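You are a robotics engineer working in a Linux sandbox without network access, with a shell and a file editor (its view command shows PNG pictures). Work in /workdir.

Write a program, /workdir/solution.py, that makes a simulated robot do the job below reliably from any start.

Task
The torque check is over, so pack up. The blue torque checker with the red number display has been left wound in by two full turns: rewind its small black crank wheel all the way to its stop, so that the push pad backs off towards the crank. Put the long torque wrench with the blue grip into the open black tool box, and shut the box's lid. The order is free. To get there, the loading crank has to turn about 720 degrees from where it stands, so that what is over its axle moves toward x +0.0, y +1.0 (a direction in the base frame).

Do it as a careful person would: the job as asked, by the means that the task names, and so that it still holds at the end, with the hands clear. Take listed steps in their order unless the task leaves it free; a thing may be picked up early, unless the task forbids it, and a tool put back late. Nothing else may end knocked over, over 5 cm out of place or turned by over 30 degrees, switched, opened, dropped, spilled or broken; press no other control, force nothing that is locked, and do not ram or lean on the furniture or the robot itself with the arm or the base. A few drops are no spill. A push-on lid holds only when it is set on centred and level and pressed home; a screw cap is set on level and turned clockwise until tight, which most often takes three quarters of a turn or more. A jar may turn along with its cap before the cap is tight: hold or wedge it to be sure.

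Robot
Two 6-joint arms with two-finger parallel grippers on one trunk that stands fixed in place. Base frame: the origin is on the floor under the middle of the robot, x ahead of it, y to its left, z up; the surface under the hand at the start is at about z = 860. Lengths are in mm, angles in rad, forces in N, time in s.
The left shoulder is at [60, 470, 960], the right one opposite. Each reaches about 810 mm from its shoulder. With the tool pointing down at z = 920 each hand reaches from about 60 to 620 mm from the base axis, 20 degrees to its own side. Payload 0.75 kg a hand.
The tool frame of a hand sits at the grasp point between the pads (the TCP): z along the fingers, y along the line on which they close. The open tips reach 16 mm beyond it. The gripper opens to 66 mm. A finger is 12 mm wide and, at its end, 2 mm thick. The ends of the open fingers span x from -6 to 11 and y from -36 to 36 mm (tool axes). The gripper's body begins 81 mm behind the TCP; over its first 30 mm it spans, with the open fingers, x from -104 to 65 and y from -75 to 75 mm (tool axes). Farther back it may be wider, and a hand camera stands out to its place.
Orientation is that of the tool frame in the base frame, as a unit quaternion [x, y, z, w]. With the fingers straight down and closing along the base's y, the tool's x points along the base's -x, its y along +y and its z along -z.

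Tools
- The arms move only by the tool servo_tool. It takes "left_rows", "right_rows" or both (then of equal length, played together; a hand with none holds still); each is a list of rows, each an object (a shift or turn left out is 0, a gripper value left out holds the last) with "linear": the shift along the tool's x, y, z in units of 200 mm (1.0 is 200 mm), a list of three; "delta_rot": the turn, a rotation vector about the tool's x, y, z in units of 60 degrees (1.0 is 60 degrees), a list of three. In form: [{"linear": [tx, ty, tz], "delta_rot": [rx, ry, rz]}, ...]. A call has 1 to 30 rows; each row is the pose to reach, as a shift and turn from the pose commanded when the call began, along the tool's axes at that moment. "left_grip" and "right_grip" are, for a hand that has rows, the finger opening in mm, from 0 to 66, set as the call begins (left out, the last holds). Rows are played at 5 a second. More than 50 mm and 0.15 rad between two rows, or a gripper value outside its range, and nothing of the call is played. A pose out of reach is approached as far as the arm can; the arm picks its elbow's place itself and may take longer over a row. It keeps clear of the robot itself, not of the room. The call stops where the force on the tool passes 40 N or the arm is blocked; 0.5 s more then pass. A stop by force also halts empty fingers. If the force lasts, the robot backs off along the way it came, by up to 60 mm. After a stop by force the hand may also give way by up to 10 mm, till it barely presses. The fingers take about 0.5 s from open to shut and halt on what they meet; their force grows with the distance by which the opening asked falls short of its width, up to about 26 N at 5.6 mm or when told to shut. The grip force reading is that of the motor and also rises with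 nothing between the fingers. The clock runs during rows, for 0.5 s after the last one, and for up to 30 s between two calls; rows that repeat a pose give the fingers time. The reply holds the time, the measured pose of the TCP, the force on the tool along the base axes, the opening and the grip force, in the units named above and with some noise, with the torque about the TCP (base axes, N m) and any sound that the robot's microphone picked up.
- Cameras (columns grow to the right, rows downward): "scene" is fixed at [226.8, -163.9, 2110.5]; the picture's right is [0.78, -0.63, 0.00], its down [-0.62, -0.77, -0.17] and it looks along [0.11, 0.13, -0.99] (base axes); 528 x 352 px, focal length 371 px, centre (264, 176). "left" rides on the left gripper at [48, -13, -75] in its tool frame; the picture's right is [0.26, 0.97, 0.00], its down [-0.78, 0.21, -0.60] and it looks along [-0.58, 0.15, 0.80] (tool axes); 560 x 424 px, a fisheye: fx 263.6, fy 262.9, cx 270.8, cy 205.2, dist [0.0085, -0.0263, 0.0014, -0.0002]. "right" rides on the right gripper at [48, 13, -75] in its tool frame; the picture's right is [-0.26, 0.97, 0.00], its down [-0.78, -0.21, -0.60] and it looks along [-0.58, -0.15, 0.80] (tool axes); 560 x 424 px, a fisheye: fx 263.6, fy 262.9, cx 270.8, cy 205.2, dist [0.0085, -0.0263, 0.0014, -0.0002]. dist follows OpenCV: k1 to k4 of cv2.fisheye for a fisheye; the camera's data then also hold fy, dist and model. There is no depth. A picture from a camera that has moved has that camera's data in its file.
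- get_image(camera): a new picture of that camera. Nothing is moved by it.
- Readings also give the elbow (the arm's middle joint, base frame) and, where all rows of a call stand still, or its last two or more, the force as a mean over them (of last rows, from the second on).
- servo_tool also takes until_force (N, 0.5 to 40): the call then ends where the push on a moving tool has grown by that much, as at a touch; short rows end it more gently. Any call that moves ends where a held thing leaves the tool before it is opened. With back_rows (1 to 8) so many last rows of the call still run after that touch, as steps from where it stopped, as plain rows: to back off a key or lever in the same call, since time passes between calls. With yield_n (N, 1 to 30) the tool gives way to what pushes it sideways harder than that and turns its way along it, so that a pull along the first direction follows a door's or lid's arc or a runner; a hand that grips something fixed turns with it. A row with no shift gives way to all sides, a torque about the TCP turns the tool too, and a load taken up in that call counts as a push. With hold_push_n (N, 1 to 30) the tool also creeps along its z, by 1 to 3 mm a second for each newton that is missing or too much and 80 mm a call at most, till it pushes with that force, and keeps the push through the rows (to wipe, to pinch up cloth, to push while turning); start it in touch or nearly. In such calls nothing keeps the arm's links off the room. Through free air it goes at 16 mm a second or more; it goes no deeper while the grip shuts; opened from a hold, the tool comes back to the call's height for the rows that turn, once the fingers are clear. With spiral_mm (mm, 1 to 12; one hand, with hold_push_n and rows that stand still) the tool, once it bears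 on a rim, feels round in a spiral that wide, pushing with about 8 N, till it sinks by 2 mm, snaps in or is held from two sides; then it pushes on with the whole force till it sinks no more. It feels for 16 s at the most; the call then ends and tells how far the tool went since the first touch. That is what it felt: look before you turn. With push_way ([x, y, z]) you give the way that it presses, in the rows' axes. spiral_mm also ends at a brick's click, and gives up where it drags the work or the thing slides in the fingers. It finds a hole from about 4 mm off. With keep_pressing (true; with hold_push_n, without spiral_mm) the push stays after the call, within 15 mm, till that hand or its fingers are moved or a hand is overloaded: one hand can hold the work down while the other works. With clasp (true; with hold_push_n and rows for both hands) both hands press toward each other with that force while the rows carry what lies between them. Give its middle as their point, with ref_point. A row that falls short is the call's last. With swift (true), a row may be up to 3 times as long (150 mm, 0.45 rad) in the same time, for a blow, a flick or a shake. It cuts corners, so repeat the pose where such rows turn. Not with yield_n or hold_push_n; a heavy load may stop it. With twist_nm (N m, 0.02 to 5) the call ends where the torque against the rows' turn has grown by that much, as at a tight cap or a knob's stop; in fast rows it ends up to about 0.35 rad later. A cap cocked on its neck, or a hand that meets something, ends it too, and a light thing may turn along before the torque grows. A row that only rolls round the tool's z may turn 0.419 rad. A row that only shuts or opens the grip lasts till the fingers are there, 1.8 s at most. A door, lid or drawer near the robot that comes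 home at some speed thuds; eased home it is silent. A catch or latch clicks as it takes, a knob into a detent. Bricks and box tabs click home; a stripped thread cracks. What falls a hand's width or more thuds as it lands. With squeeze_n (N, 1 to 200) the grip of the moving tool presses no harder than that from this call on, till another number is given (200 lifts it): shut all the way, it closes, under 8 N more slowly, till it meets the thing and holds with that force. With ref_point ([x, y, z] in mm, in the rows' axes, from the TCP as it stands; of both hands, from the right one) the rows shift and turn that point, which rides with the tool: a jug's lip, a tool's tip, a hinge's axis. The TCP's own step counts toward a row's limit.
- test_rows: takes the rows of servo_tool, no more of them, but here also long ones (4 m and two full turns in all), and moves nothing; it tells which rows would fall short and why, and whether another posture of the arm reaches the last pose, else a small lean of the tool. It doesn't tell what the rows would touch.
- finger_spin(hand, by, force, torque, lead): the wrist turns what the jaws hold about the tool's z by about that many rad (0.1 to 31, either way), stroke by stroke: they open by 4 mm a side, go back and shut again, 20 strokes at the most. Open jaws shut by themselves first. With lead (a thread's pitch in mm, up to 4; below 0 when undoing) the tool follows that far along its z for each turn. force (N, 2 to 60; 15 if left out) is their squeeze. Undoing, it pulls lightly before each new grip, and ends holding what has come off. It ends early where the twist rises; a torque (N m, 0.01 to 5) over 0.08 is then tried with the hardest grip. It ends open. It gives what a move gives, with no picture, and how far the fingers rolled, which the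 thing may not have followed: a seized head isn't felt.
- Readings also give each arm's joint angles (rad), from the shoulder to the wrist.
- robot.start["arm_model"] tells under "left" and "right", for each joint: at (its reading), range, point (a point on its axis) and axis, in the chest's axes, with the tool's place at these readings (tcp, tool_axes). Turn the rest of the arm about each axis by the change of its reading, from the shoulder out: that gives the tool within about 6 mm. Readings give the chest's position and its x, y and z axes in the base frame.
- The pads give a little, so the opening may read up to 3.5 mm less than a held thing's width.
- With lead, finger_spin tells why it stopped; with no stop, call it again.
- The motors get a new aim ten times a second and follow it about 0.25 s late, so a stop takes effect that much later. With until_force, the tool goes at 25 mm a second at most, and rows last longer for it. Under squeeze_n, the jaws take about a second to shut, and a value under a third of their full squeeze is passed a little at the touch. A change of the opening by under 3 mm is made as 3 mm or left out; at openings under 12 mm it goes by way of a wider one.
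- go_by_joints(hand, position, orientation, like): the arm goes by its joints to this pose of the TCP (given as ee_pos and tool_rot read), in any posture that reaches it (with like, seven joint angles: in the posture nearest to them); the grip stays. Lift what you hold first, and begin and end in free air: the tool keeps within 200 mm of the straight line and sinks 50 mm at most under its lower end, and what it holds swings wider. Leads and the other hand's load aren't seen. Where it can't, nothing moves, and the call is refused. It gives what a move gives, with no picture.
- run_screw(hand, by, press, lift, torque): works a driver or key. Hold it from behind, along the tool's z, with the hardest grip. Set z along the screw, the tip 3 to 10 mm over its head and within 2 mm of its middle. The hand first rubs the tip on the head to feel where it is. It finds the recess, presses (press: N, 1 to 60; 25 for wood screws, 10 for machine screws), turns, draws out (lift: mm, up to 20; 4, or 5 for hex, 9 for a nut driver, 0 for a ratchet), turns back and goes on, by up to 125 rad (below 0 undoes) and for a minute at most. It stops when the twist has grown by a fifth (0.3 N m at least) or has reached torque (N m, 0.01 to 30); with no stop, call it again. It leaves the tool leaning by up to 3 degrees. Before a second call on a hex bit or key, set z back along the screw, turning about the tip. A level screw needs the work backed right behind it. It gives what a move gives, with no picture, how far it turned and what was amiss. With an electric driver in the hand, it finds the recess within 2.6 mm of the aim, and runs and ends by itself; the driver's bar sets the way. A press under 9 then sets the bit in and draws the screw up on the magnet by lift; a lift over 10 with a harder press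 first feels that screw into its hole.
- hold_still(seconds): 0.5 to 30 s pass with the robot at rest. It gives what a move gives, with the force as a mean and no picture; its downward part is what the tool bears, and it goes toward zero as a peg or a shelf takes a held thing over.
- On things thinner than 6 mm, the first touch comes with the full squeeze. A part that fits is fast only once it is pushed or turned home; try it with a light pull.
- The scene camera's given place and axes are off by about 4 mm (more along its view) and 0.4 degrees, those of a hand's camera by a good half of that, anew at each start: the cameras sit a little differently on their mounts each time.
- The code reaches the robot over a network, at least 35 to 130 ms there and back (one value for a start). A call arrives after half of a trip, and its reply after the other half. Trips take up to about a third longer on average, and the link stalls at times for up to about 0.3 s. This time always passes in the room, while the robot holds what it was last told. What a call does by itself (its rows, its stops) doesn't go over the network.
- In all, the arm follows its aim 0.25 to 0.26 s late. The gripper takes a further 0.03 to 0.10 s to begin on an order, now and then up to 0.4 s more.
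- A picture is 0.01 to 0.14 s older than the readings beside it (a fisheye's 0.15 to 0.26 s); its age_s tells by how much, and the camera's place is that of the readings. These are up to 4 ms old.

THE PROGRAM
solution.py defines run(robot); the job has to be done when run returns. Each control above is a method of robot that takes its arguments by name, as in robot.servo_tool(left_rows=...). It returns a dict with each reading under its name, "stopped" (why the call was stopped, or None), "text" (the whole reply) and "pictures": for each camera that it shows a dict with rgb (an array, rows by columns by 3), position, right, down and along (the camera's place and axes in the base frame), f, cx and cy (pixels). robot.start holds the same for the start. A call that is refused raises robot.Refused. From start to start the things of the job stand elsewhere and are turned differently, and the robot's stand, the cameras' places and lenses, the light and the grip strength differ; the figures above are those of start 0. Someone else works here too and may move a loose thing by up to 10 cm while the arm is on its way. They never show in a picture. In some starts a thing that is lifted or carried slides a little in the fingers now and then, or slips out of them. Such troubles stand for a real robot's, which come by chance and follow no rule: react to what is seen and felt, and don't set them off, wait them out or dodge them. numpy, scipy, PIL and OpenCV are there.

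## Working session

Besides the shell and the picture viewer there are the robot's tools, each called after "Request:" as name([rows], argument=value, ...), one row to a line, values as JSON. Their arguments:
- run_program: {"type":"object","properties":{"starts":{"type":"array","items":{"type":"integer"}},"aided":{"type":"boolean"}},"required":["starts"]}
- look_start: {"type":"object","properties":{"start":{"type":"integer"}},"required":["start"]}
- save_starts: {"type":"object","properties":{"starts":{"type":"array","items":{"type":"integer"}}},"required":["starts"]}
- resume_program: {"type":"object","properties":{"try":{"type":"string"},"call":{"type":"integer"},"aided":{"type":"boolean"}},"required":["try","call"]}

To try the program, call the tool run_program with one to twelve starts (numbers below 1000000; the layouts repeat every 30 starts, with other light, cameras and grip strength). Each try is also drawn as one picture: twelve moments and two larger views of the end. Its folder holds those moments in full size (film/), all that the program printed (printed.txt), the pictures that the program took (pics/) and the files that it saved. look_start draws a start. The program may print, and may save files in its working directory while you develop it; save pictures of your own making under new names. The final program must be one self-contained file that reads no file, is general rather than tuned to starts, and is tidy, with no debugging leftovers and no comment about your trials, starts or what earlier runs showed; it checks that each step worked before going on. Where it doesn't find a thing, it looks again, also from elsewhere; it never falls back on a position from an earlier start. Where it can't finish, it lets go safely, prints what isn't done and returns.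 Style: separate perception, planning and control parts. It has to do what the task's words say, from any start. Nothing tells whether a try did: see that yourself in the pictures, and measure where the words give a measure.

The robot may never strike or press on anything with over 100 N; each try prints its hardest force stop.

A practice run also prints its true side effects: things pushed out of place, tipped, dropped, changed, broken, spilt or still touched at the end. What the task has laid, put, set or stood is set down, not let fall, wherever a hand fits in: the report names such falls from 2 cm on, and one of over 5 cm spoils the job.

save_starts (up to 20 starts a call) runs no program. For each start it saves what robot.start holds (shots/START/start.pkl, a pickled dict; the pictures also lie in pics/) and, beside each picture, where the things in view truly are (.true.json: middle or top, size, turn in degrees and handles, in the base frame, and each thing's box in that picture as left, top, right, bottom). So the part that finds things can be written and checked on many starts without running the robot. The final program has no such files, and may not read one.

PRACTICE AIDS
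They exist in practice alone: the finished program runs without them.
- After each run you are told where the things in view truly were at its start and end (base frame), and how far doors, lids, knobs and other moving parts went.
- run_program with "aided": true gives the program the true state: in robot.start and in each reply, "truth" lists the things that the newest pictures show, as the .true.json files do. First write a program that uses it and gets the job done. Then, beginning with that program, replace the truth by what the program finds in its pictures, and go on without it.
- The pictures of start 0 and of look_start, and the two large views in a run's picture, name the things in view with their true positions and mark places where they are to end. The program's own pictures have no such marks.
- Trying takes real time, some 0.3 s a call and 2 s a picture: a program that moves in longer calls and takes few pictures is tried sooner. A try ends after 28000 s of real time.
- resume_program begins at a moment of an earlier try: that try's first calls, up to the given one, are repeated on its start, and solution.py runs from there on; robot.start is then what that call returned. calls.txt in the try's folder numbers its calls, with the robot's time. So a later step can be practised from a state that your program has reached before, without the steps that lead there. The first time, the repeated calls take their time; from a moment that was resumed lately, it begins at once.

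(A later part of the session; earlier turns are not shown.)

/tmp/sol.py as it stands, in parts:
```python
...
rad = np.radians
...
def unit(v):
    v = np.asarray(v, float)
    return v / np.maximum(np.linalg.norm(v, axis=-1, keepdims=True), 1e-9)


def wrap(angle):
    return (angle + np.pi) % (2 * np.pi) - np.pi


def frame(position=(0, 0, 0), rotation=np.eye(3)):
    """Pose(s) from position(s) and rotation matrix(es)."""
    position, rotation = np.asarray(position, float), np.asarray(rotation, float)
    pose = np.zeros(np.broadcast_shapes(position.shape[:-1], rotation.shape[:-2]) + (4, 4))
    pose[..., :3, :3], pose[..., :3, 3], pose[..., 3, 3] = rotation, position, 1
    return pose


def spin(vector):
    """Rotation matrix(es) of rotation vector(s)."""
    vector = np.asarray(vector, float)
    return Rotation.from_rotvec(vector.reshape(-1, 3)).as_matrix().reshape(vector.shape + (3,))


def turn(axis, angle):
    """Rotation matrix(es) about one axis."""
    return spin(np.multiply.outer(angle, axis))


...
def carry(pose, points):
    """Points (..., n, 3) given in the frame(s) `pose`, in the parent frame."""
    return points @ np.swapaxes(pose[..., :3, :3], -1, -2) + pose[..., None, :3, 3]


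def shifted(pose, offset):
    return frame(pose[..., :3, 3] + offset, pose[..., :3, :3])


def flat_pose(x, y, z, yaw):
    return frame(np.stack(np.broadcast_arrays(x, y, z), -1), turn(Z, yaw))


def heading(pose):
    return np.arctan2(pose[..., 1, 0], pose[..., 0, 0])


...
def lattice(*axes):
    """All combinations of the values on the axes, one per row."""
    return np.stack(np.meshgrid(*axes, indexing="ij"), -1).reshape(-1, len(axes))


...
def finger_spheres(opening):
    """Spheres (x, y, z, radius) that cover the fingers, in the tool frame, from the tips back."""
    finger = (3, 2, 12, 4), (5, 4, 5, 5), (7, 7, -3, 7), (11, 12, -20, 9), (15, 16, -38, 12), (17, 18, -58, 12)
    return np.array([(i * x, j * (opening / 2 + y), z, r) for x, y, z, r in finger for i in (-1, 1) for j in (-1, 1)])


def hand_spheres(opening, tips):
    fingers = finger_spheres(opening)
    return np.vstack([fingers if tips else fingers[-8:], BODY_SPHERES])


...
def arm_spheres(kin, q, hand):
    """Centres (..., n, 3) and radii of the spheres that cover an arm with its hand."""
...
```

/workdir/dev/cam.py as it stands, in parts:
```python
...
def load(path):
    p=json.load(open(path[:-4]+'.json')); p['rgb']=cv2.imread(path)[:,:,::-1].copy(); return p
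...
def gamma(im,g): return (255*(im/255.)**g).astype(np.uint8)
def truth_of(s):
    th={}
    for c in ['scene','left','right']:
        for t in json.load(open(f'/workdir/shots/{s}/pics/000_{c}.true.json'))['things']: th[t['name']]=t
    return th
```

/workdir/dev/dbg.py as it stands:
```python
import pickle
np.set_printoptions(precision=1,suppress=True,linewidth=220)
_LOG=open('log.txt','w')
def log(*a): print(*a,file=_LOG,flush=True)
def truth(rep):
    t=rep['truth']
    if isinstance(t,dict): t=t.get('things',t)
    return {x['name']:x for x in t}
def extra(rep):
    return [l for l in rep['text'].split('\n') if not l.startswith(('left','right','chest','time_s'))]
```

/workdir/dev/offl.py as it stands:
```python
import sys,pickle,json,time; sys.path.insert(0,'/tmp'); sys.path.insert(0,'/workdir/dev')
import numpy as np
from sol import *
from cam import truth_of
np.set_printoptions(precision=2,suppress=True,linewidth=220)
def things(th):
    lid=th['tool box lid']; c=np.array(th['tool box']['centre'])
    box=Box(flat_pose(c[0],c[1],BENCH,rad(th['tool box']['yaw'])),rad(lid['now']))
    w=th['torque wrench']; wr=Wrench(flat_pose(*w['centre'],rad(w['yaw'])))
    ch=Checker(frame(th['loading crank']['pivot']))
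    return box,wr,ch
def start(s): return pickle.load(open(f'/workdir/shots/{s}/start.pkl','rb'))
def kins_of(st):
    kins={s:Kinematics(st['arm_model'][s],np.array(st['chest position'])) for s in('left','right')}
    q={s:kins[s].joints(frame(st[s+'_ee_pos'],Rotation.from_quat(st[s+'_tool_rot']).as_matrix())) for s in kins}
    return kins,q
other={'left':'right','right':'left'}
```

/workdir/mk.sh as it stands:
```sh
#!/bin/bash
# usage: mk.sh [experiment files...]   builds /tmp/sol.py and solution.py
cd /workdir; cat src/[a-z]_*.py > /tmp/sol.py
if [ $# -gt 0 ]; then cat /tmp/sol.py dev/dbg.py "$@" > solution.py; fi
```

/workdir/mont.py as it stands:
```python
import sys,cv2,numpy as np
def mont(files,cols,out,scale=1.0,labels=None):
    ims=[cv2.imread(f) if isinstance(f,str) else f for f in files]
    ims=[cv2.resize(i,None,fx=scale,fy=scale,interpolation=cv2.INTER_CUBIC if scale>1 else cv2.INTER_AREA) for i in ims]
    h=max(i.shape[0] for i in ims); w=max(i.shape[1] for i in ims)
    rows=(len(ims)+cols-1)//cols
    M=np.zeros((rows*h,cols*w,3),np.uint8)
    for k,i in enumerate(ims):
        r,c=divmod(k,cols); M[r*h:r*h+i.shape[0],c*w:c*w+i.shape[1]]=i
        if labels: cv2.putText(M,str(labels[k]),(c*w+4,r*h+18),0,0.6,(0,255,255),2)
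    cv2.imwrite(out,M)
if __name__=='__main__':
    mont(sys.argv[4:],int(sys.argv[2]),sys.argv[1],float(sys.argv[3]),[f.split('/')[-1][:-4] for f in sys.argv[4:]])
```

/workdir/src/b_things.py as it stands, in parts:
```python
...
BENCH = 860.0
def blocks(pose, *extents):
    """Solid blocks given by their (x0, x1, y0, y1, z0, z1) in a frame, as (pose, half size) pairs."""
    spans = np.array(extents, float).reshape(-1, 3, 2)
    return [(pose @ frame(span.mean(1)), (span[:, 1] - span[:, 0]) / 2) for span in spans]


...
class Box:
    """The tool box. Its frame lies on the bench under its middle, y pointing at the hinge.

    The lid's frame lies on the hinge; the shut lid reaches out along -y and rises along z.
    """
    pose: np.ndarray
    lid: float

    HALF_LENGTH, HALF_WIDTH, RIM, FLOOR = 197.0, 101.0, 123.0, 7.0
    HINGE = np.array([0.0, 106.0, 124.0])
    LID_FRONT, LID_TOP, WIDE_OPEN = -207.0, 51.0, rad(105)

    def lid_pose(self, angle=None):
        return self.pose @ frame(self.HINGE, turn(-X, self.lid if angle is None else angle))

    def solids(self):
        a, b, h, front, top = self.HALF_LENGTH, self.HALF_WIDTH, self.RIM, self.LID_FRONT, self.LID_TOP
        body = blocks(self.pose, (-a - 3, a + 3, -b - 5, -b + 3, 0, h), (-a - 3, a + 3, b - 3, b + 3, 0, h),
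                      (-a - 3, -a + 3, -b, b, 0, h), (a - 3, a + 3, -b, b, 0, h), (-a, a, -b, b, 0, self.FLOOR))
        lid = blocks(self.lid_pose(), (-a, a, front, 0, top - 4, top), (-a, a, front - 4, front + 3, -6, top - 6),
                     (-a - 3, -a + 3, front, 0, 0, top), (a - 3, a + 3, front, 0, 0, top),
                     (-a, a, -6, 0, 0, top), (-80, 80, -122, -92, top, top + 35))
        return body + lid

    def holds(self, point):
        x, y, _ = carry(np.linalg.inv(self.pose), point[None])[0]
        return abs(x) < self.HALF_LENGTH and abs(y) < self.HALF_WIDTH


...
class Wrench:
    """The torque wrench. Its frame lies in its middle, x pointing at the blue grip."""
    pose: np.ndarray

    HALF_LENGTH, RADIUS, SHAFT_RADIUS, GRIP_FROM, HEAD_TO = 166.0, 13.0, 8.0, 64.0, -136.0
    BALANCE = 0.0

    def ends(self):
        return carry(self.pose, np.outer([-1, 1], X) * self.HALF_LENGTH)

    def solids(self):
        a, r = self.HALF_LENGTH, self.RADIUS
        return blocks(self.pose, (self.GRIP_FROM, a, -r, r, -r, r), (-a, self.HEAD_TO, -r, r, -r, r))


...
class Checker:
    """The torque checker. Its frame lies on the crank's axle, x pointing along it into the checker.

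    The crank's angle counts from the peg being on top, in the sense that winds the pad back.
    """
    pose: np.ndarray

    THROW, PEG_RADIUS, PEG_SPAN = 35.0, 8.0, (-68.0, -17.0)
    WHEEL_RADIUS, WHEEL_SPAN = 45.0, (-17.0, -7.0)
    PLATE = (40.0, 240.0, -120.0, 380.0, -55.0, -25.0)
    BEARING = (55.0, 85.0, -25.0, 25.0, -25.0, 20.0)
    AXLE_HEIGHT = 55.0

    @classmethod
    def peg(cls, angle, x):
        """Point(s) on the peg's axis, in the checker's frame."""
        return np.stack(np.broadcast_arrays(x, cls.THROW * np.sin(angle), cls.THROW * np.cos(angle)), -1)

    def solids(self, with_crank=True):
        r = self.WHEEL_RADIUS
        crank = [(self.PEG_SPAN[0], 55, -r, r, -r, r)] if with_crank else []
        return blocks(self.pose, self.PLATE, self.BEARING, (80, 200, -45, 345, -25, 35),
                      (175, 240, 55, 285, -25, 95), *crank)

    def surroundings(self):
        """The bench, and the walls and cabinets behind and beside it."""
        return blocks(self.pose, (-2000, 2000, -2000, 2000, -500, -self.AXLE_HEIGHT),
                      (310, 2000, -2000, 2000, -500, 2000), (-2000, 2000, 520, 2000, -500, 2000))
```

View /workdir/v/m0.png

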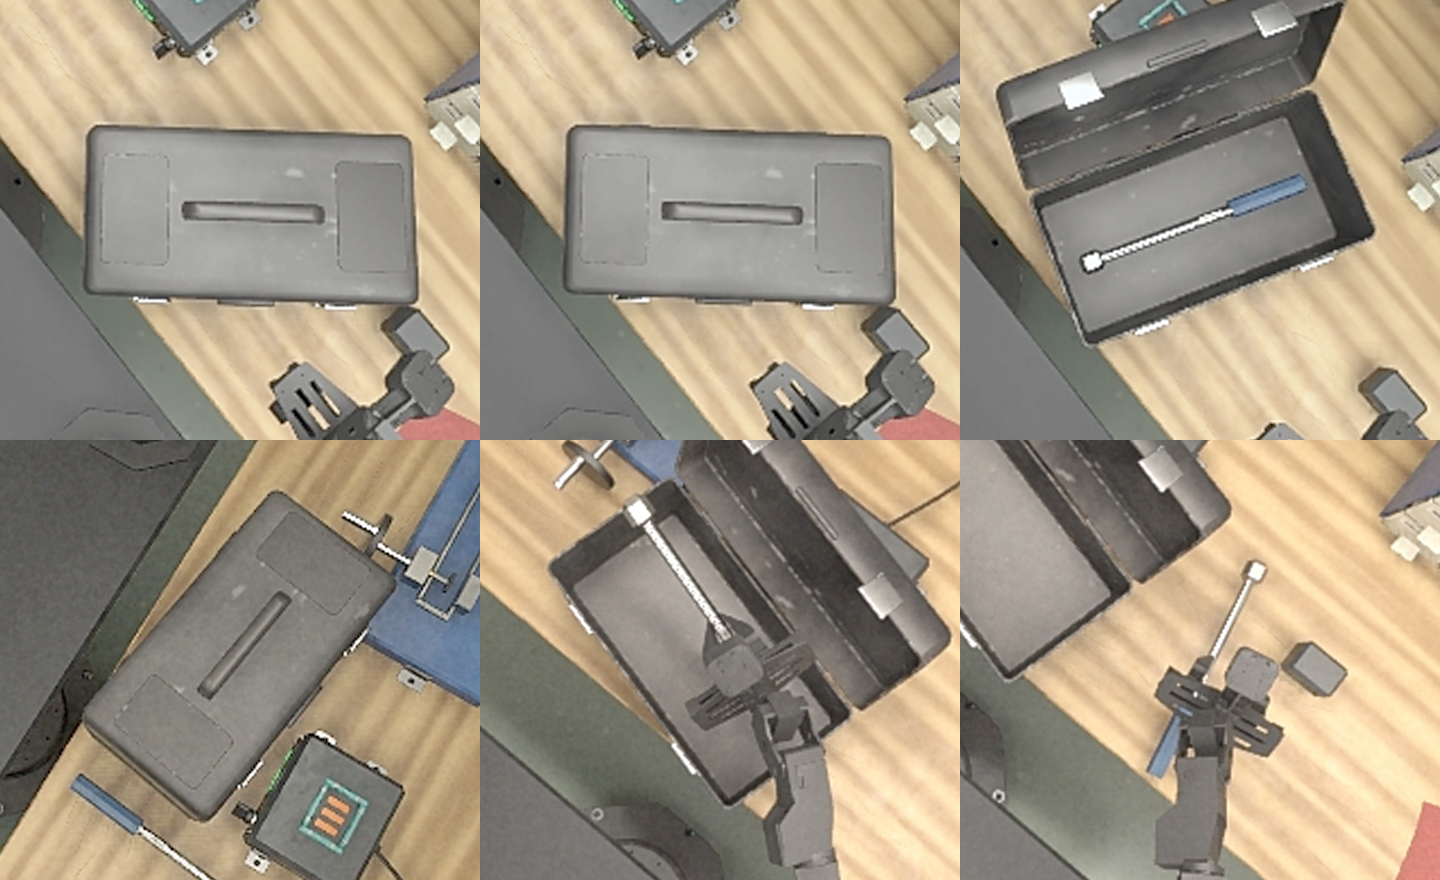

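```bash
cd /workdir && python3 - <<'E'
from mont import mont
f=[f'runs/006_start0/pics/{k}_left.png' for k in ('002','004','011','022','033','078')]
mont(f,3,'v/m0.png',1.0)
E
```

```text
(no output)
```

View /workdir/v/m0.png

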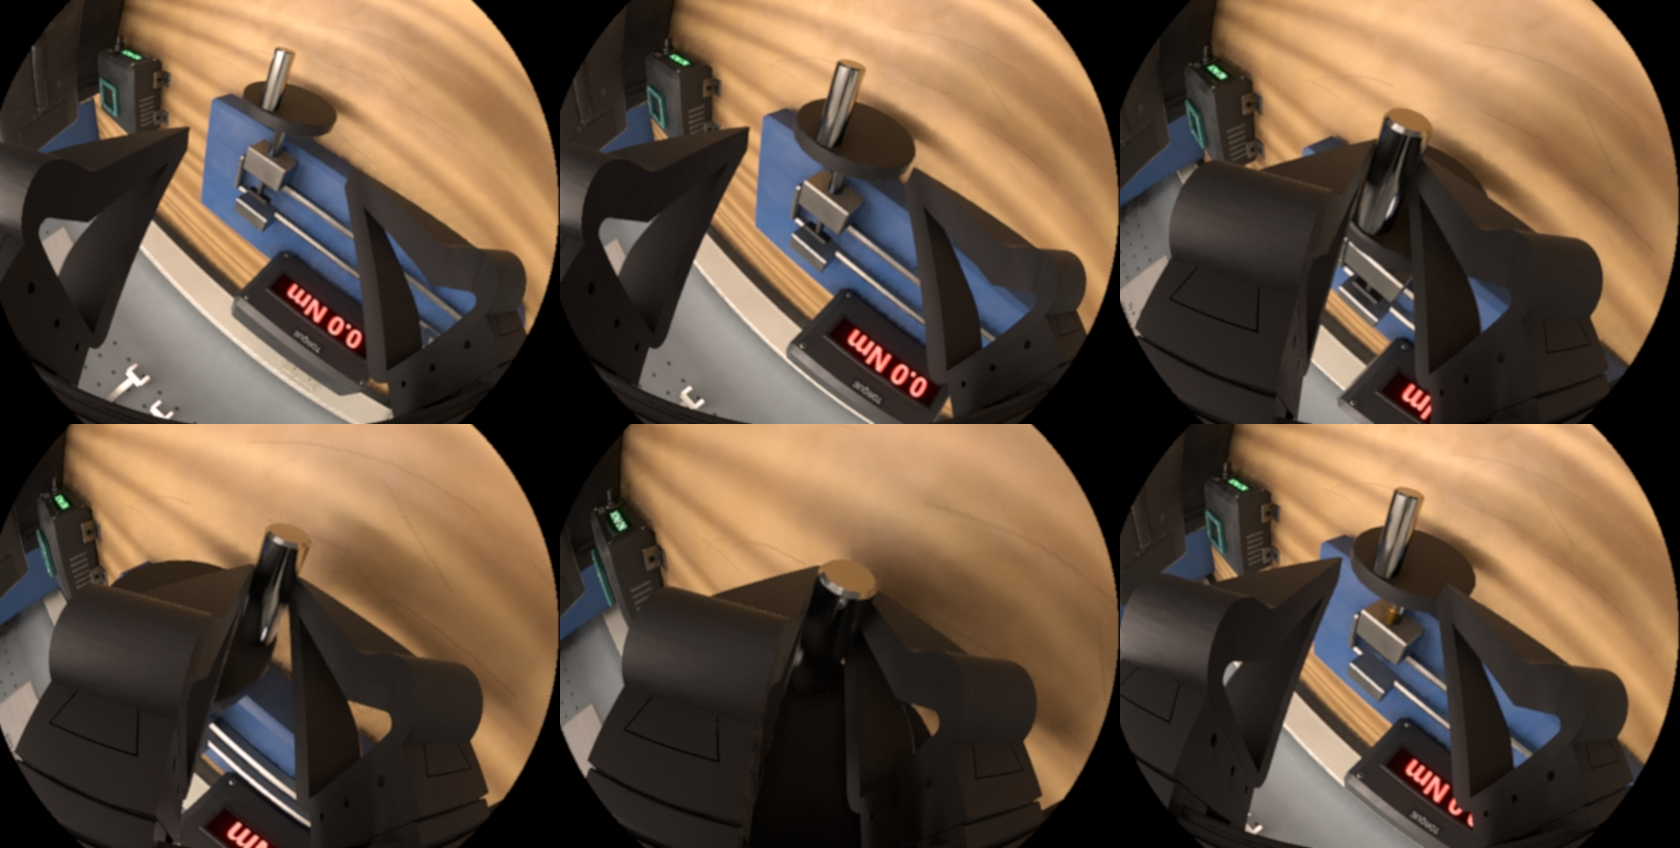

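```bash
cd /workdir && cat > src/c_perception.py <<'E'
# ======================================================================================
# Perception: outlines of the things are fitted to the edges in the pictures
# ======================================================================================

COOL, BLUE, LIGHT = range(3)
MARK = np.dtype([("at", "f4", 3), ("along", "f4", 3), ("out", "f4", 3), ("faces", "f4", (2, 3)),
                 ("radius", "f4"), ("depth", "f4"), ("shade", "i4"), ("weight", "f4")])


def marks(at, along, out, shade, weight=1.0, faces=0, radius=0, depth=25):
    """Places on an outline where a shade is stronger inside than outside (weaker if weight < 0).

    The outline runs `radius` beside `at`, on the side `out`, and the inside is at least `depth` wide.
    Where the normals of two `faces` are given, it is an outline only while just one of them is seen.
    """
    made = np.zeros(len(at), MARK)
    for name, value in zip(MARK.names, (at, along, out, faces, radius, depth, shade, weight)):
        made[name] = value
    return made


def edge(start, end, out, shade, count, **options):
    start, end = np.array(start, float), np.array(end, float)
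    part = (np.arange(count)[:, None] + 0.5) / count
    return marks(start + part * (end - start), unit(end - start), out, shade, **options)


def rod(start, end, radius, shade, count, **options):
    side = np.cross(Z, np.subtract(end, start))
    return np.concatenate([edge(start, end, way * side, shade, count, radius=radius, depth=radius, **options)
                           for way in (-1, 1)])


def rod_end(middle, radius, facing, shade, count, **options):
    """The round edge at an end of a rod that lies along x."""
    radial = turn(X, np.arange(count) * 2 * np.pi / count) @ Z
    faces = np.stack([radial, np.broadcast_to(facing * X, radial.shape)], 1)
    return marks(middle + radius * radial, np.cross(X, radial), faces.sum(1), shade, faces=faces, **options)


def block_outline(extent, shade, spacing, rounding=0.0, **options):
    low, high = np.reshape(extent, (3, 2)).T + np.array([[rounding], [-rounding]])
    made = []
    for axis, first, second in lattice(range(3), (-1, 1), (-1, 1)):
        faces = np.eye(3)[[axis - 1, axis - 2]] * [[first], [second]]
        start = np.where(faces.sum(0) > 0, high, low)
        length = high[axis] - low[axis]
        made.append(edge(start, start + length * np.eye(3)[axis], faces.sum(0), shade, int(np.ceil(length / spacing)),
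                         faces=faces, radius=rounding, **options))
    return np.concatenate(made)


def patch_outline(middle, half_a, half_b, shade, counts, **options):
    """The border of a flat rectangle."""
    return np.concatenate([edge(middle + way * out - along, middle + way * out + along, way * out, shade, count, **options)
                           for along, out, count in ((half_a, half_b, counts[0]), (half_b, half_a, counts[1]))
                           for way in (-1, 1)])


def crosses(eye, points, solids, spheres):
    """Tells for each point whether a solid or a sphere lies between it and the eye."""
    rays, hit = points - eye, np.zeros(len(points), bool)
    for pose, half in solids:
        start, ray = (eye - pose[:3, 3]) @ pose[:3, :3], rays @ pose[:3, :3] + 1e-9
        near, far = np.sort([(-half - start) / ray, (half - start) / ray], axis=0)
        hit |= np.maximum(near.max(1), 0) < np.minimum(far.min(1), 1)
    offsets = spheres[:, :3] - eye
    part = np.clip(rays @ offsets.T / (rays ** 2).sum(1)[:, None], 0, 1)
    return hit | (np.linalg.norm(part[..., None] * rays[:, None] - offsets, axis=-1) < spheres[:, 3]).any(1)


class View:
    """A picture with its camera, and the spheres that cover the robot's own parts in front of it."""
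    FISHEYE_CIRCLE = 1.03

    def __init__(self, picture, robot_spheres):
        self.picture, self.robot_spheres = picture, robot_spheres
        self.pose = frame(picture["position"], np.column_stack([picture[k] for k in ("right", "down", "along")]))
        self.fisheye = picture.get("model") == "fisheye"
        rgb = picture["rgb"].astype(np.float32)
        rgb *= 170 / max(np.percentile(rgb.mean(2), 85), 90)
        cool = rgb[..., 2] - rgb[..., 0]
        self.shades = np.stack([cool / 22, np.clip(cool - 4, 0, 50) / 10, np.sqrt(rgb.mean(2)) / 0.9])
        self.blurred = {}

    def pixels(self, points):
        """Columns and rows of points in the camera's frame."""
        x, y, z = np.moveaxis(points, -1, 0)
        camera = self.picture
        if self.fisheye:
            off_axis = np.hypot(x, y) + 1e-6
            angle = np.arctan2(off_axis, z)
            scale = angle * np.polyval([*camera["dist"][::-1], 1], angle ** 2) / off_axis
        else:
            scale = 1 / np.maximum(z, 1)
        return camera["cx"] + camera["f"] * scale * x, camera["cy"] + camera.get("fy", camera["f"]) * scale * y

    def shows(self, column, row):
        height, width = self.shades.shape[1:]
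        inside = (column > 1) & (column < width - 2) & (row > 1) & (row < height - 2)
        if self.fisheye:
            inside &= np.hypot(column - self.picture["cx"], row - self.picture["cy"]) < self.FISHEYE_CIRCLE * self.picture["f"]
        return inside

    def sample(self, shade, column, row, blur):
        if blur not in self.blurred:
            self.blurred[blur] = np.vstack([cv2.GaussianBlur(layer, (0, 0), blur) for layer in self.shades])
        return cv2.remap(self.blurred[blur], np.float32(column), np.float32(row + shade * self.shades.shape[1]),
                         cv2.INTER_LINEAR)

    def on_plane(self, layer, xs, ys, height):
        """A layer of the picture as a map of a level plane, indexed by x and y."""
        points = carry(np.linalg.inv(self.pose), lattice(xs, ys, [height])).reshape(len(xs), len(ys), 3)
        column, row = self.pixels(points)
        return cv2.remap(layer, np.float32(column), np.float32(row), cv2.INTER_LINEAR) * self.shows(column, row)

    def agreement(self, poses, outline, reach):
        """For each pose and mark: the contrast found within `reach` pixels (-1 to 1), and the mark's weight."""
        seen = np.float32(np.linalg.inv(self.pose) @ poses)
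        axes = np.swapaxes(seen[:, :3, :3], 1, 2)
        rays = outline["at"] + (axes @ seen[:, :3, 3:])[:, None, :, 0]
        across = unit(np.cross(outline["along"], rays)).astype(np.float32)
        across *= np.where(np.einsum("nmi,mi->nm", across, outline["out"]) < 0, -1, 1)[..., None]
        step = np.linalg.norm(rays, axis=-1) * np.float32(reach / self.picture["f"])
        counts = np.einsum("nmi,mki->nmk", rays, outline["faces"]).prod(-1) <= 0
        values = []
        for offset in (-np.minimum(step, outline["depth"]), step):
            column, row = self.pixels((rays + across * (outline["radius"] + offset)[..., None]) @ axes)
            counts &= self.shows(column, row)
            values.append(self.sample(outline["shade"], column, row, max(0.6, reach / 2.5)))
        contrast = (values[0] - values[1]) * np.sign(outline["weight"])
        return contrast / (np.abs(contrast) + 1), counts * np.abs(outline["weight"])

    def unhidden(self, pose, outline, solids):
        """The marks that neither the solids nor the robot hide."""
        eye, points = self.pose[:3, 3], carry(pose, outline["at"])
        points = points + unit(eye - points) * (14 + 1.5 * outline["radius"][:, None])
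        return outline[~crosses(eye, points, solids, self.robot_spheres)]


@dataclass(frozen=True)
class Fit:
    """Fitted values, the weight of the marks in view, and how well these agree with the picture."""
    values: np.ndarray
    weight: float
    quality: float

    @property
    def merit(self):
        return self.weight * (self.quality - 0.15)


def tally(view, poses, outlines, reach):
    """For each guess, its summed agreement and the summed weight; `poses` holds all guesses for each outline."""
    total = np.zeros((2, len(poses[0])))
    for part_poses, outline in zip(poses, outlines):
        if len(outline):
            contrast, weight = view.agreement(part_poses, outline, reach)
            total += (contrast * weight).sum(1), weight.sum(1)
    return total


def likely_guesses(view, model, guesses, spacing, count):
    """The best of many rough guesses, which lie `spacing` apart, and no two of them alike."""
    if not len(guesses):
        return []
    reach = np.round(0.8 * spacing[0] * view.picture["f"] / (view.pose[2, 3] - BENCH))
    outlines = [outline[::2] for outline in model.outlines]
    score = np.concatenate([tally(view, model.poses(some), outlines, reach)[0]
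                            for some in np.array_split(guesses, 1 + len(guesses) // 2000)])
    best = []
    for _ in range(count):
        best.append(guesses[np.argmax(score)])
        score[(np.abs(guesses - best[-1]) <= 3.5 * np.array(spacing)).all(1)] = -np.inf
    return best


def refine(view, model, guess, spread, reaches=(4, 3, 2, 1.2)):
    """Improves a guess by drawing ever closer samples around the best ones so far."""
    rng = np.random.default_rng(0)
    guess, spread = np.array(guess, float), np.array(spread, float)
    mean, scatter = guess, np.diag(spread ** 2)
    for reach in reaches:
        solids = model.solids(mean)
        outlines = [view.unhidden(pose, outline, solids) for pose, outline in zip(model.poses(mean), model.outlines)]
        for _ in range(2 + len(guess) // 2):
            samples = rng.multivariate_normal(mean, scatter, 40 * len(guess), method="eigh")
            score = tally(view, model.poses(samples), outlines, reach)[0]
            score -= 0.15 * (((samples - guess) / np.maximum(spread, 1e-9)) ** 2).sum(1)
            best = samples[np.argsort(-score)[:5 * len(guess)]]
            scatter = 0.3 * scatter + 0.7 * (best - mean).T @ (best - mean) / len(best)
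            mean = best.mean(0)
    score, weight = tally(view, model.poses(mean[None]), outlines, reaches[-1])[:, 0]
    return Fit(mean, weight, score / max(weight, 1))


def best_fit(view, model, guesses, spread):
    return max((refine(view, model, guess, spread) for guess in guesses), key=lambda fit: fit.merit, default=None)
E
cat > src/cc_models.py <<'E'


# ---- the box -------------------------------------------------------------------------

class BoxModel:
    """Values: x, y, heading, lid angle."""

    def __init__(self):
        a, b, front = Box.HALF_LENGTH, Box.HALF_WIDTH, Box.LID_FRONT
        body = [block_outline((-a, a, -b, b, 0, Box.RIM), COOL, 28),
                patch_outline(Box.FLOOR * Z, (a - 3) * X, (b - 3) * Y, LIGHT, (14, 8))]
        body[0] = body[0][(body[0]["at"][:, 1] < b) | (body[0]["at"][:, 2] < Box.RIM)]
        lid = [block_outline((-a, a, front, 0, -15, Box.LID_TOP), COOL, 28, rounding=15)]
        for x in (-113, 113):
            body.append(rod((x - 20, -b - 6, 116), (x + 20, -b - 6, 116), 3, LIGHT, 2))
            lid.append(patch_outline(np.array([x, front - 3, 7]), 20 * X, 16 * Z, LIGHT, (3, 3), weight=1.5, depth=16))
        self.outlines = [np.concatenate(body), np.concatenate(lid)]

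    @staticmethod
    def thing(values):
        x, y, yaw, lid = np.moveaxis(values, -1, 0)
        return Box(flat_pose(x, y, BENCH, yaw), np.clip(lid, 0, Box.WIDE_OPEN + 0.05))

    def poses(self, values):
        box = self.thing(values)
        return box.pose, box.lid_pose()

    def solids(self, values):
        return self.thing(values).solids()
E
python3 - <<'E'
s=open('/workdir/src/b_things.py').read()
s=s.replace("197.0, 101.0, 123.0, 7.0","197.0, 101.0, 123.0, 4.0").replace("BALANCE = 0.0","BALANCE = 11.0")
open('/workdir/src/b_things.py','w').write(s)
E
sed -i 's#src/\[a-z\]_\*.py#$(LC_ALL=C ls src/*.py)#' mk.sh; LC_ALL=C ls src; ./mk.sh
cat >> dev/offl.py <<'E'
import cv2
from cam import load,gamma
sys.path.insert(0,'/workdir'); from mont import mont
NOSPH=np.zeros((0,4))
def robot_spheres(st):
    kins,q=kins_of(st)
    return np.vstack([np.column_stack(arm_spheres(kins[s],q[s],hand_spheres(66,True))) for s in kins])
def overlay(view,model,values,k=2.5,size=(400,400),centre=None,g=0.7):
    poses=model.poses(np.array(values,float)); solids=model.solids(np.array(values,float)); inv=np.linalg.inv(view.pose)
    pts=[]
    for pose,o in zip(poses,model.outlines):
        o=view.unhidden(pose,o,solids)
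        if not len(o): continue
        c,w=view.agreement(pose[None],o,1.2)
        p=carry(inv@pose,o['at']); R=(inv@pose)[:3,:3]; n=unit(np.cross(o['along']@R.T,p)); n*=np.where((n*(o['out']@R.T)).sum(1)<0,-1,1)[:,None]
        u=np.stack(view.pixels(p+n*o['radius'][:,None]),-1); m=w[0]>0
        pts+=list(zip(u[m],c[0][m]))
    if centre is None: a=np.array([p[0] for p in pts]); centre=(a.min(0)+a.max(0))/2
    M=np.array([[k,0,size[0]/2-centre[0]*k],[0,k,size[1]/2-centre[1]*k]])
    im=gamma(cv2.warpAffine(np.ascontiguousarray(view.picture['rgb'][:,:,::-1]),M,size,flags=cv2.INTER_CUBIC),g)
    for u,c in pts:
        v=M@[u[0],u[1],1]; cv2.circle(im,(int(v[0]*16),int(v[1]*16)),24,(0,255,0) if c>0.3 else (0,255,255) if c>0 else (0,0,255),-1,cv2.LINE_AA,4)
    return im
E
cd dev; cat > t_box.py <<'E'
from offl import *
ims=[]; m=BoxModel(); print([len(o) for o in m.outlines])
for s in map(int,sys.argv[1:]):
    st=start(s); box,wr,ch=things(truth_of(s)); v=View(st['pictures']['scene'],robot_spheres(st)); t=time.time()
    xs,ys=np.arange(220,720,18.),np.arange(-550,560,18.)
    cool=v.on_plane(cv2.blur(v.shades[COOL],(9,9))+10,xs,ys,BENCH+60)-10
    cells=lattice(xs,ys)[(cool.ravel()>-1.5)&(cool.ravel()<0.8)]
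    g=np.array([[*c,a,Box.WIDE_OPEN] for c in cells for a in rad(np.arange(0,360,7.5))])
    gs=likely_guesses(v,m,g,(18,18,rad(7.5),1),4); t1=time.time()
    fits=[refine(v,m,x,(12,12,0.08,0.03)) for x in gs]; f=max(fits,key=lambda f:f.merit)
    print(s,len(g),'err',f.values[:2]-box.pose[:2,3],'%.1f lid %.1f'%(np.degrees(wrap(f.values[2]-heading(box.pose))),np.degrees(f.values[3])),'w %.0f q %.2f'%(f.weight,f.quality),[round(x.merit) for x in fits],'t %.1f %.1f'%(t1-t,time.time()-t1))
    ims.append(overlay(v,m,f.values,2*370/v.picture['f']))
mont(ims[:12],4,'/workdir/v/m0.png')
E
python3 t_box.py $(seq 0 19)
```

```text
a_geometry.py
b_things.py
c_perception.py
cc_models.py
d_planning.py
e_plan_jobs.py
g_arm.py
[149, 112]
0 35520 err [4.22 3.38] -0.4 lid 105.0 w 147 q 0.53 [56, 10, 7, 7] t 0.8 0.4
1 40128 err [2.16 0.57] 0.3 lid 105.9 w 136 q 0.56 [56, 14, 24, 4] t 0.9 0.4
2 31776 err [-0.19  3.44] 0.4 lid 105.1 w 161 q 0.43 [44, 6, 1, -4] t 0.7 0.4
3 30528 err [1.6  5.12] -0.2 lid 105.4 w 147 q 0.32 [25, 4, 15, -1] t 0.7 0.4
4 40032 err [-2.41  0.48] -0.5 lid 104.2 w 163 q 0.41 [42, 2, 9, 11] t 0.9 0.4
5 44448 err [2.97 3.48] -0.5 lid 104.4 w 139 q 0.39 [34, -1, -4, -4] t 1.0 0.4
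6 37872 err [ 0.72 -1.78] 1.2 lid 103.9 w 118 q 0.38 [28, 11, 1, 12] t 0.8 0.4
7 41568 err [-11.18   5.29] 0.1 lid 104.6 w 134 q 0.44 [38, 16, 6, 5] t 0.9 0.4
8 43344 err [-1.11 -7.47] 1.2 lid 104.1 w 153 q 0.35 [30, 14, 7, 6] t 1.0 0.4
9 25488 err [-5.57  5.4 ] 0.4 lid 104.5 w 147 q 0.39 [35, 6, 4, 3] t 0.5 0.3
10 42288 err [-6.36 -0.73] 0.1 lid 104.2 w 147 q 0.46 [46, 7, 0, 5] t 0.9 0.4
11 22224 err [-9.95 -8.17] 0.6 lid 104.0 w 147 q 0.46 [46, 9, 4, 1] t 0.5 0.3
12 46224 err [ 4.73 -1.92] 0.2 lid 105.2 w 134 q 0.46 [42, 31, 9, 5] t 1.0 0.4
13 41376 err [-0.89  0.18] 0.8 lid 104.2 w 117 q 0.47 [37, 2, 2, 5] t 0.9 0.4
14 41664 err [-2.65  7.14] 0.2 lid 105.4 w 163 q 0.34 [31, 1, 5, 11] t 0.9 0.4
15 39504 err [5.42 1.41] 0.3 lid 104.4 w 140 q 0.43 [39, 0, -2, -3] t 0.9 0.4
16 40608 err [-2.22 -1.11] 0.1 lid 105.2 w 136 q 0.54 [52, 2, 5, 7] t 0.9 0.4
17 31776 err [ 1.21 -1.64] -0.6 lid 104.4 w 140 q 0.51 [51, 10, 7, 4] t 0.7 0.4
18 36768 err [-6.86 -1.73] 0.2 lid 103.9 w 163 q 0.45 [48, 5, 3, 1] t 0.8 0.4
19 39600 err [6.77 0.05] -0.2 lid 103.9 w 163 q 0.54 [64, 12, 10, 2] t 0.9 0.4
```

View /workdir/v/m0.png

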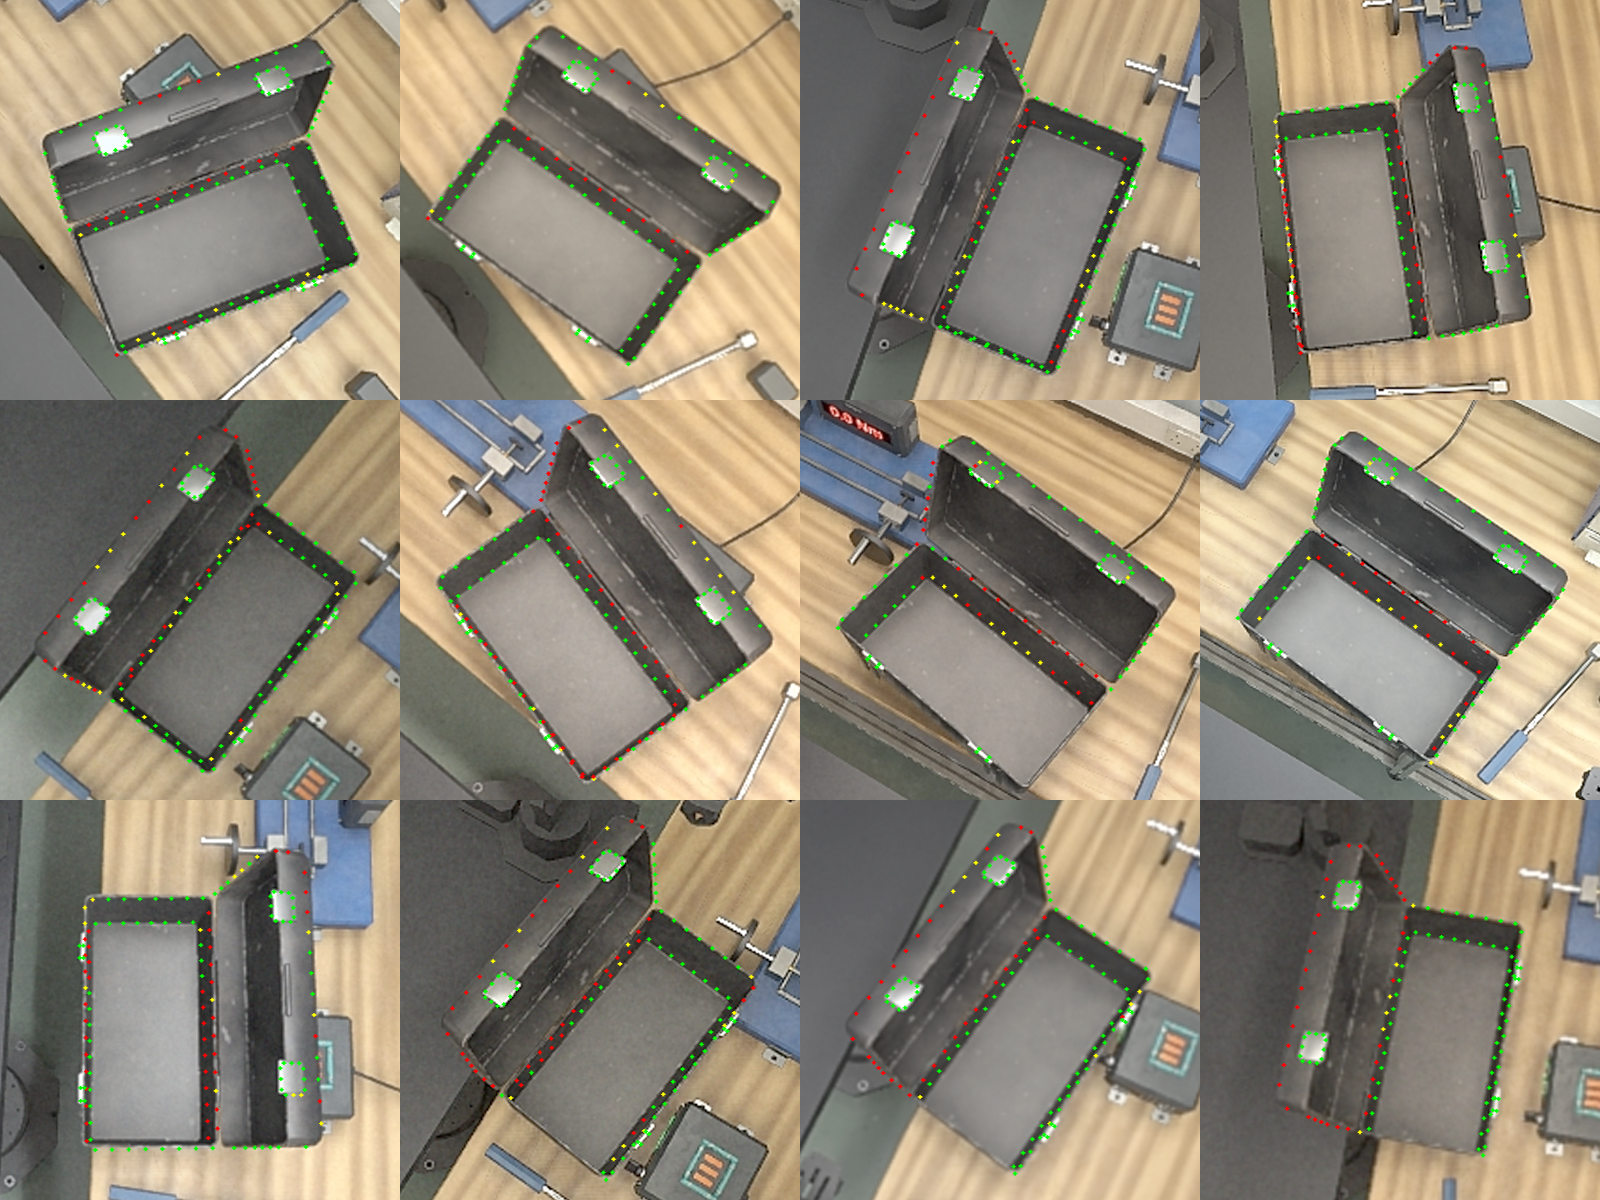

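```bash
cd /workdir/dev && cat > t_cal.py <<'E'
from offl import *
D=dict(a=197,b=101,fa=190,fb=94,ba=192,bb=96,la=197,front=-207,top=51,rnd=15,lx=113,lz=7,lh=16,lw=20,ly=-210,bly=-107,blz=116,hy=106,hz=124,rim=123)
class M(BoxModel):
    def __init__(s,d):
        s.d=d; a,b=d['a'],d['b']
        o=block_outline((-a,a,-b,b,0,d['rim']),COOL,14); o=o[(o['at'][:,1]<b)|(o['at'][:,2]<d['rim'])]
        f=1-o['at'][:,2]/d['rim']; o['at'][:,0]*=1-f*(1-d['ba']/a); o['at'][:,1]*=1-f*(1-d['bb']/b)
        body=[o,patch_outline(4*Z,d['fa']*X,d['fb']*Y,LIGHT,(28,16))]
        l=block_outline((-d['la'],d['la'],d['front'],0,-d['rnd'],d['top']),COOL,14,rounding=d['rnd'])
        l=l[(l['at'][:,2]>0.1)&(l['at'][:,1]<-d['rnd']-0.1)]
        lid=[l]+[edge((w*d['la'],-10,0),(w*d['la'],d['front']+10,0),(w,0,-1),COOL,14,faces=(w*X,-Z)) for w in(-1,1)]
        for x in(-d['lx'],d['lx']):
            body.append(rod((x-20,d['bly'],d['blz']),(x+20,d['bly'],d['blz']),3,LIGHT,4))
            lid.append(patch_outline(np.array([x,d['ly'],d['lz']]),d['lw']*X,d['lh']*Z,LIGHT,(6,6),weight=1.5,depth=16))
        s.outlines=[np.concatenate(body),np.concatenate(lid)]
    def poses(s,v):
        box=s.thing(v); return box.pose, box.pose@frame((0,s.d['hy'],s.d['hz']),turn(-X,box.lid))
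V=[];G=[]
for s in range(20):
    st=start(s); box,wr,ch=things(truth_of(s)); V.append(View(st['pictures']['scene'],robot_spheres(st))); G.append([*box.pose[:2,3],heading(box.pose),rad(105)])
def total(d,G):
    m=M(d); t=0;W=0
    for v,g in zip(V,G):
        g=np.array(g); o=[v.unhidden(p,x,m.solids(g)) for p,x in zip(m.poses(g),m.outlines)]
        a,w=tally(v,m.poses(g[None]),o,1.0)[:,0]; t+=a;W+=w
    return t/W
for it in range(3):
    m=M(D); G=[refine(v,m,g,(6,6,0.02,0.0001)).values for v,g in zip(V,G)]
    for k in D:
        if k in('rim','hy','hz'): continue
        c=[(total({**D,k:D[k]+e},G),D[k]+e) for e in (-3,-1.5,0,1.5,3)]; D[k]=max(c)[1]
    print(it,total(D,G),D,flush=True)
E
timeout 550 python3 t_cal.py
```

```text
0 0.6073435084510396 {'a': 198.5, 'b': 102.5, 'fa': 187, 'fb': 92.5, 'ba': 195, 'bb': 96, 'la': 197, 'front': -210, 'top': 52.5, 'rnd': 12, 'lx': 113, 'lz': 5.5, 'lh': 17.5, 'lw': 20, 'ly': -210, 'bly': -105.5, 'blz': 119, 'hy': 106, 'hz': 124, 'rim': 123}
1 0.6099570995325688 {'a': 197.0, 'b': 102.5, 'fa': 188.5, 'fb': 92.5, 'ba': 195, 'bb': 96, 'la': 198.5, 'front': -210, 'top': 52.5, 'rnd': 12, 'lx': 113, 'lz': 5.5, 'lh': 17.5, 'lw': 20, 'ly': -210, 'bly': -105.5, 'blz': 119, 'hy': 106, 'hz': 124, 'rim': 123}
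2 0.6095061368958725 {'a': 197.0, 'b': 102.5, 'fa': 188.5, 'fb': 92.5, 'ba': 195, 'bb': 96, 'la': 198.5, 'front': -210, 'top': 52.5, 'rnd': 10.5, 'lx': 113, 'lz': 5.5, 'lh': 17.5, 'lw': 20, 'ly': -210, 'bly': -105.5, 'blz': 119, 'hy': 106, 'hz': 124, 'rim': 123}
```

```bash
cd /workdir && python3 - <<'E'
s=open('/workdir/src/b_things.py').read()
s=s.replace("197.0, 101.0, 123.0, 4.0","198.0, 102.0, 123.0, 4.0\n    FLOOR_HALF_LENGTH, FLOOR_HALF_WIDTH = 188.5, 92.5").replace("-207.0, 51.0","-209.0, 52.0")
open('/workdir/src/b_things.py','w').write(s)
E
cat > src/cc_models.py <<'E'


class BoxModel:
    """Values: x, y, heading, lid angle."""

    def __init__(self):
        a, b, front, rounding = Box.HALF_LENGTH, Box.HALF_WIDTH, Box.LID_FRONT, 12
        walls = block_outline((-a, a, -b, b, 0, Box.RIM), COOL, 28)
        walls["at"] *= np.where(walls["at"][:, 2:] < 1, (0.985, 0.94, 1), 1)
        body = [walls[(walls["at"][:, 1] < b) | (walls["at"][:, 2] < Box.RIM)],
                patch_outline(Box.FLOOR * Z, Box.FLOOR_HALF_LENGTH * X, Box.FLOOR_HALF_WIDTH * Y, LIGHT, (14, 8))]
        top = block_outline((-a, a, front, 0, -rounding, Box.LID_TOP), COOL, 28, rounding)
        lid = [top[(top["at"][:, 2] > 1) & (top["at"][:, 1] < -rounding - 1)]]
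        for way in (-1, 1):
            latch = way * 113
            body.append(rod((latch - 20, -b - 4, 119), (latch + 20, -b - 4, 119), 3, LIGHT, 2))
            lid.append(patch_outline(np.array([latch, front - 1, 5.5]), 20 * X, 17.5 * Z, LIGHT, (3, 3), weight=1.5, depth=16))
            lid.append(edge((way * a, -10, 0), (way * a, front + 10, 0), (way, 0, -1), COOL, 7, faces=(way * X, -Z)))
        self.outlines = [np.concatenate(body), np.concatenate(lid)]

    @staticmethod
    def thing(values):
        x, y, yaw, lid = np.moveaxis(values, -1, 0)
        return Box(flat_pose(x, y, BENCH, yaw), np.clip(lid, 0, Box.WIDE_OPEN + 0.05))

    def poses(self, values):
        box = self.thing(values)
        return box.pose, box.lid_pose()

    def solids(self, values):
        return self.thing(values).solids()


class WrenchModel:
    """Values: x, y, z, heading, pitch. The chrome is cooler than the bench, and lighter than the box."""

    def __init__(self, chrome, around=()):
        end, grip, head, radius = Wrench.HALF_LENGTH, Wrench.GRIP_FROM, Wrench.HEAD_TO, Wrench.RADIUS
        self.around = list(around)
        self.outlines = [np.concatenate([
            rod(grip * X, end * X, radius, BLUE, 10), rod(head * X, grip * X, Wrench.SHAFT_RADIUS, chrome, 16),
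            rod_end(end * X, radius, 1, BLUE, 12), rod_end(grip * X, radius, -1, BLUE, 12),
            block_outline((-end, head, -15, 15, -radius, radius), chrome, 10, depth=14)])]

    @staticmethod
    def thing(values):
        return Wrench(frame(values[..., :3], turn(Z, values[..., 3]) @ turn(Y, values[..., 4])))

    def poses(self, values):
        return [self.thing(values).pose]

    def solids(self, values):
        return self.around


class CheckerModel:
    """Values: x, y, z, heading, crank angle, and the turn about `pivot` by which the camera's axes are off."""

    def __init__(self, around=(), pivot=np.zeros(3)):
        self.around, self.pivot = list(around), pivot
        (peg_end, _), (face, back) = Checker.PEG_SPAN, Checker.WHEEL_SPAN
        fixed = [block_outline(Checker.PLATE, BLUE, 14), block_outline(Checker.BEARING, BLUE, 10, weight=-1, depth=14),
                 rod_end(face * X, Checker.WHEEL_RADIUS, -1, LIGHT, 36, weight=-1.5, depth=8),
                 rod_end(back * X, Checker.WHEEL_RADIUS, 1, LIGHT, 36, weight=-1.5, depth=8)]
        fixed += [rod((x, 35, z), (x, 280, z), 4, BLUE, 10, weight=-1) for x, z in Checker.RAILS]
        peg = rod(Checker.peg(0, peg_end + 2), Checker.peg(0, face - 12), Checker.PEG_RADIUS, COOL, 8)
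        self.outlines = [np.concatenate(fixed), peg]

    @staticmethod
    def thing(values):
        return Checker(flat_pose(*np.moveaxis(values[..., :4], -1, 0)))

    def poses(self, values):
        pose = frame(self.pivot, spin(values[..., 5:])) @ shifted(self.thing(values).pose, -self.pivot)
        return pose, pose @ frame(rotation=turn(-X, values[..., 4]))

    def solids(self, values):
        return self.around + blocks(self.poses(values)[0], Checker.BEARING, Checker.DISPLAY)
E
python3 - <<'E'
s=open('/workdir/src/b_things.py').read()
s=s.replace("    AXLE_HEIGHT = 55.0","    DISPLAY = (175.0, 240.0, 55.0, 285.0, -25.0, 95.0)\n    RAILS = ((85.0, 0.0), (132.0, 0.0))\n    AXLE_HEIGHT = 55.0").replace("(175, 240, 55, 285, -25, 95), *crank","self.DISPLAY, *crank")
open('/workdir/src/b_things.py','w').write(s)
E
./mk.sh; cd dev; cat >> offl.py <<'E'
def wrist_view(path,side,opening):
    p=load(path); cam=frame(p['position'],np.column_stack([p[k] for k in('right','down','along')]))
    sg=-1 if side=='left' else 1
    inT=frame((48,13*sg,-75),Rotation.from_matrix(np.column_stack([(-0.26*sg,0.97,0),(-0.78,-0.21*sg,-0.60),(-0.58,-0.15*sg,0.80)])).as_matrix())
    tool=cam@np.linalg.inv(inT); f=finger_spheres(opening)
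    return View(p,np.column_stack([carry(tool,f[:,:3]),f[:,3]])),tool
E
cat > t_chk.py <<'E'
from offl import *
ims=[]
for path,piv in [('006_start0/pics/002',(470,370)),('006_start0/pics/004',(470,370)),('006_start1/pics/002',(520,420)),('006_start1/pics/005',(520,420)),('004_start0/pics/002',(470,370)),('004_start0/pics/004',(470,370))]:
    v,tool=wrist_view(f'/workdir/runs/{path}_left.png','left',66); m=CheckerModel(pivot=tool[:3,3]); t=time.time()
    f=refine(v,m,[*piv,915,0,0,0,0,0],(6,6,4,0,0.1,0.05,0.05,0.05),(16,11,7,4,2.5,1.5))
    print(path,f.values[:3]-[*piv,915],np.degrees(f.values[3:]),'w %.0f q %.2f t %.1f'%(f.weight,f.quality,time.time()-t))
    ims.append(overlay(v,m,f.values,1.3,(520,480),(270,190),1))
mont(ims,3,'/workdir/v/m0.png')
E
python3 t_chk.py
```

```text
006_start0/pics/002 [ 7.09 -0.15 -9.16] [ 0.    3.38 -3.17  1.48  2.97] w 168 q 0.38 t 0.6
006_start0/pics/004 [ 0.39 -8.99 -1.52] [ 0.    1.44  4.07 -0.17 -1.83] w 171 q 0.29 t 0.7
006_start1/pics/002 [ 2.75  2.58 -3.5 ] [-0.   -5.13 -3.42  1.32  2.65] w 169 q 0.40 t 0.6
006_start1/pics/005 [-0.01 -0.96 -1.9 ] [-0.   -3.47 -2.85  0.69  3.05] w 159 q 0.40 t 0.7
004_start0/pics/002 [ -4.95  -9.52 -24.21] [-0.   -6.37  0.06 -2.64  1.02] w 166 q 0.47 t 0.6
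004_start0/pics/004 [ 3.53  0.24 -8.89] [ 0.   -5.25 -1.73  0.81  0.64] w 161 q 0.36 t 0.7
```

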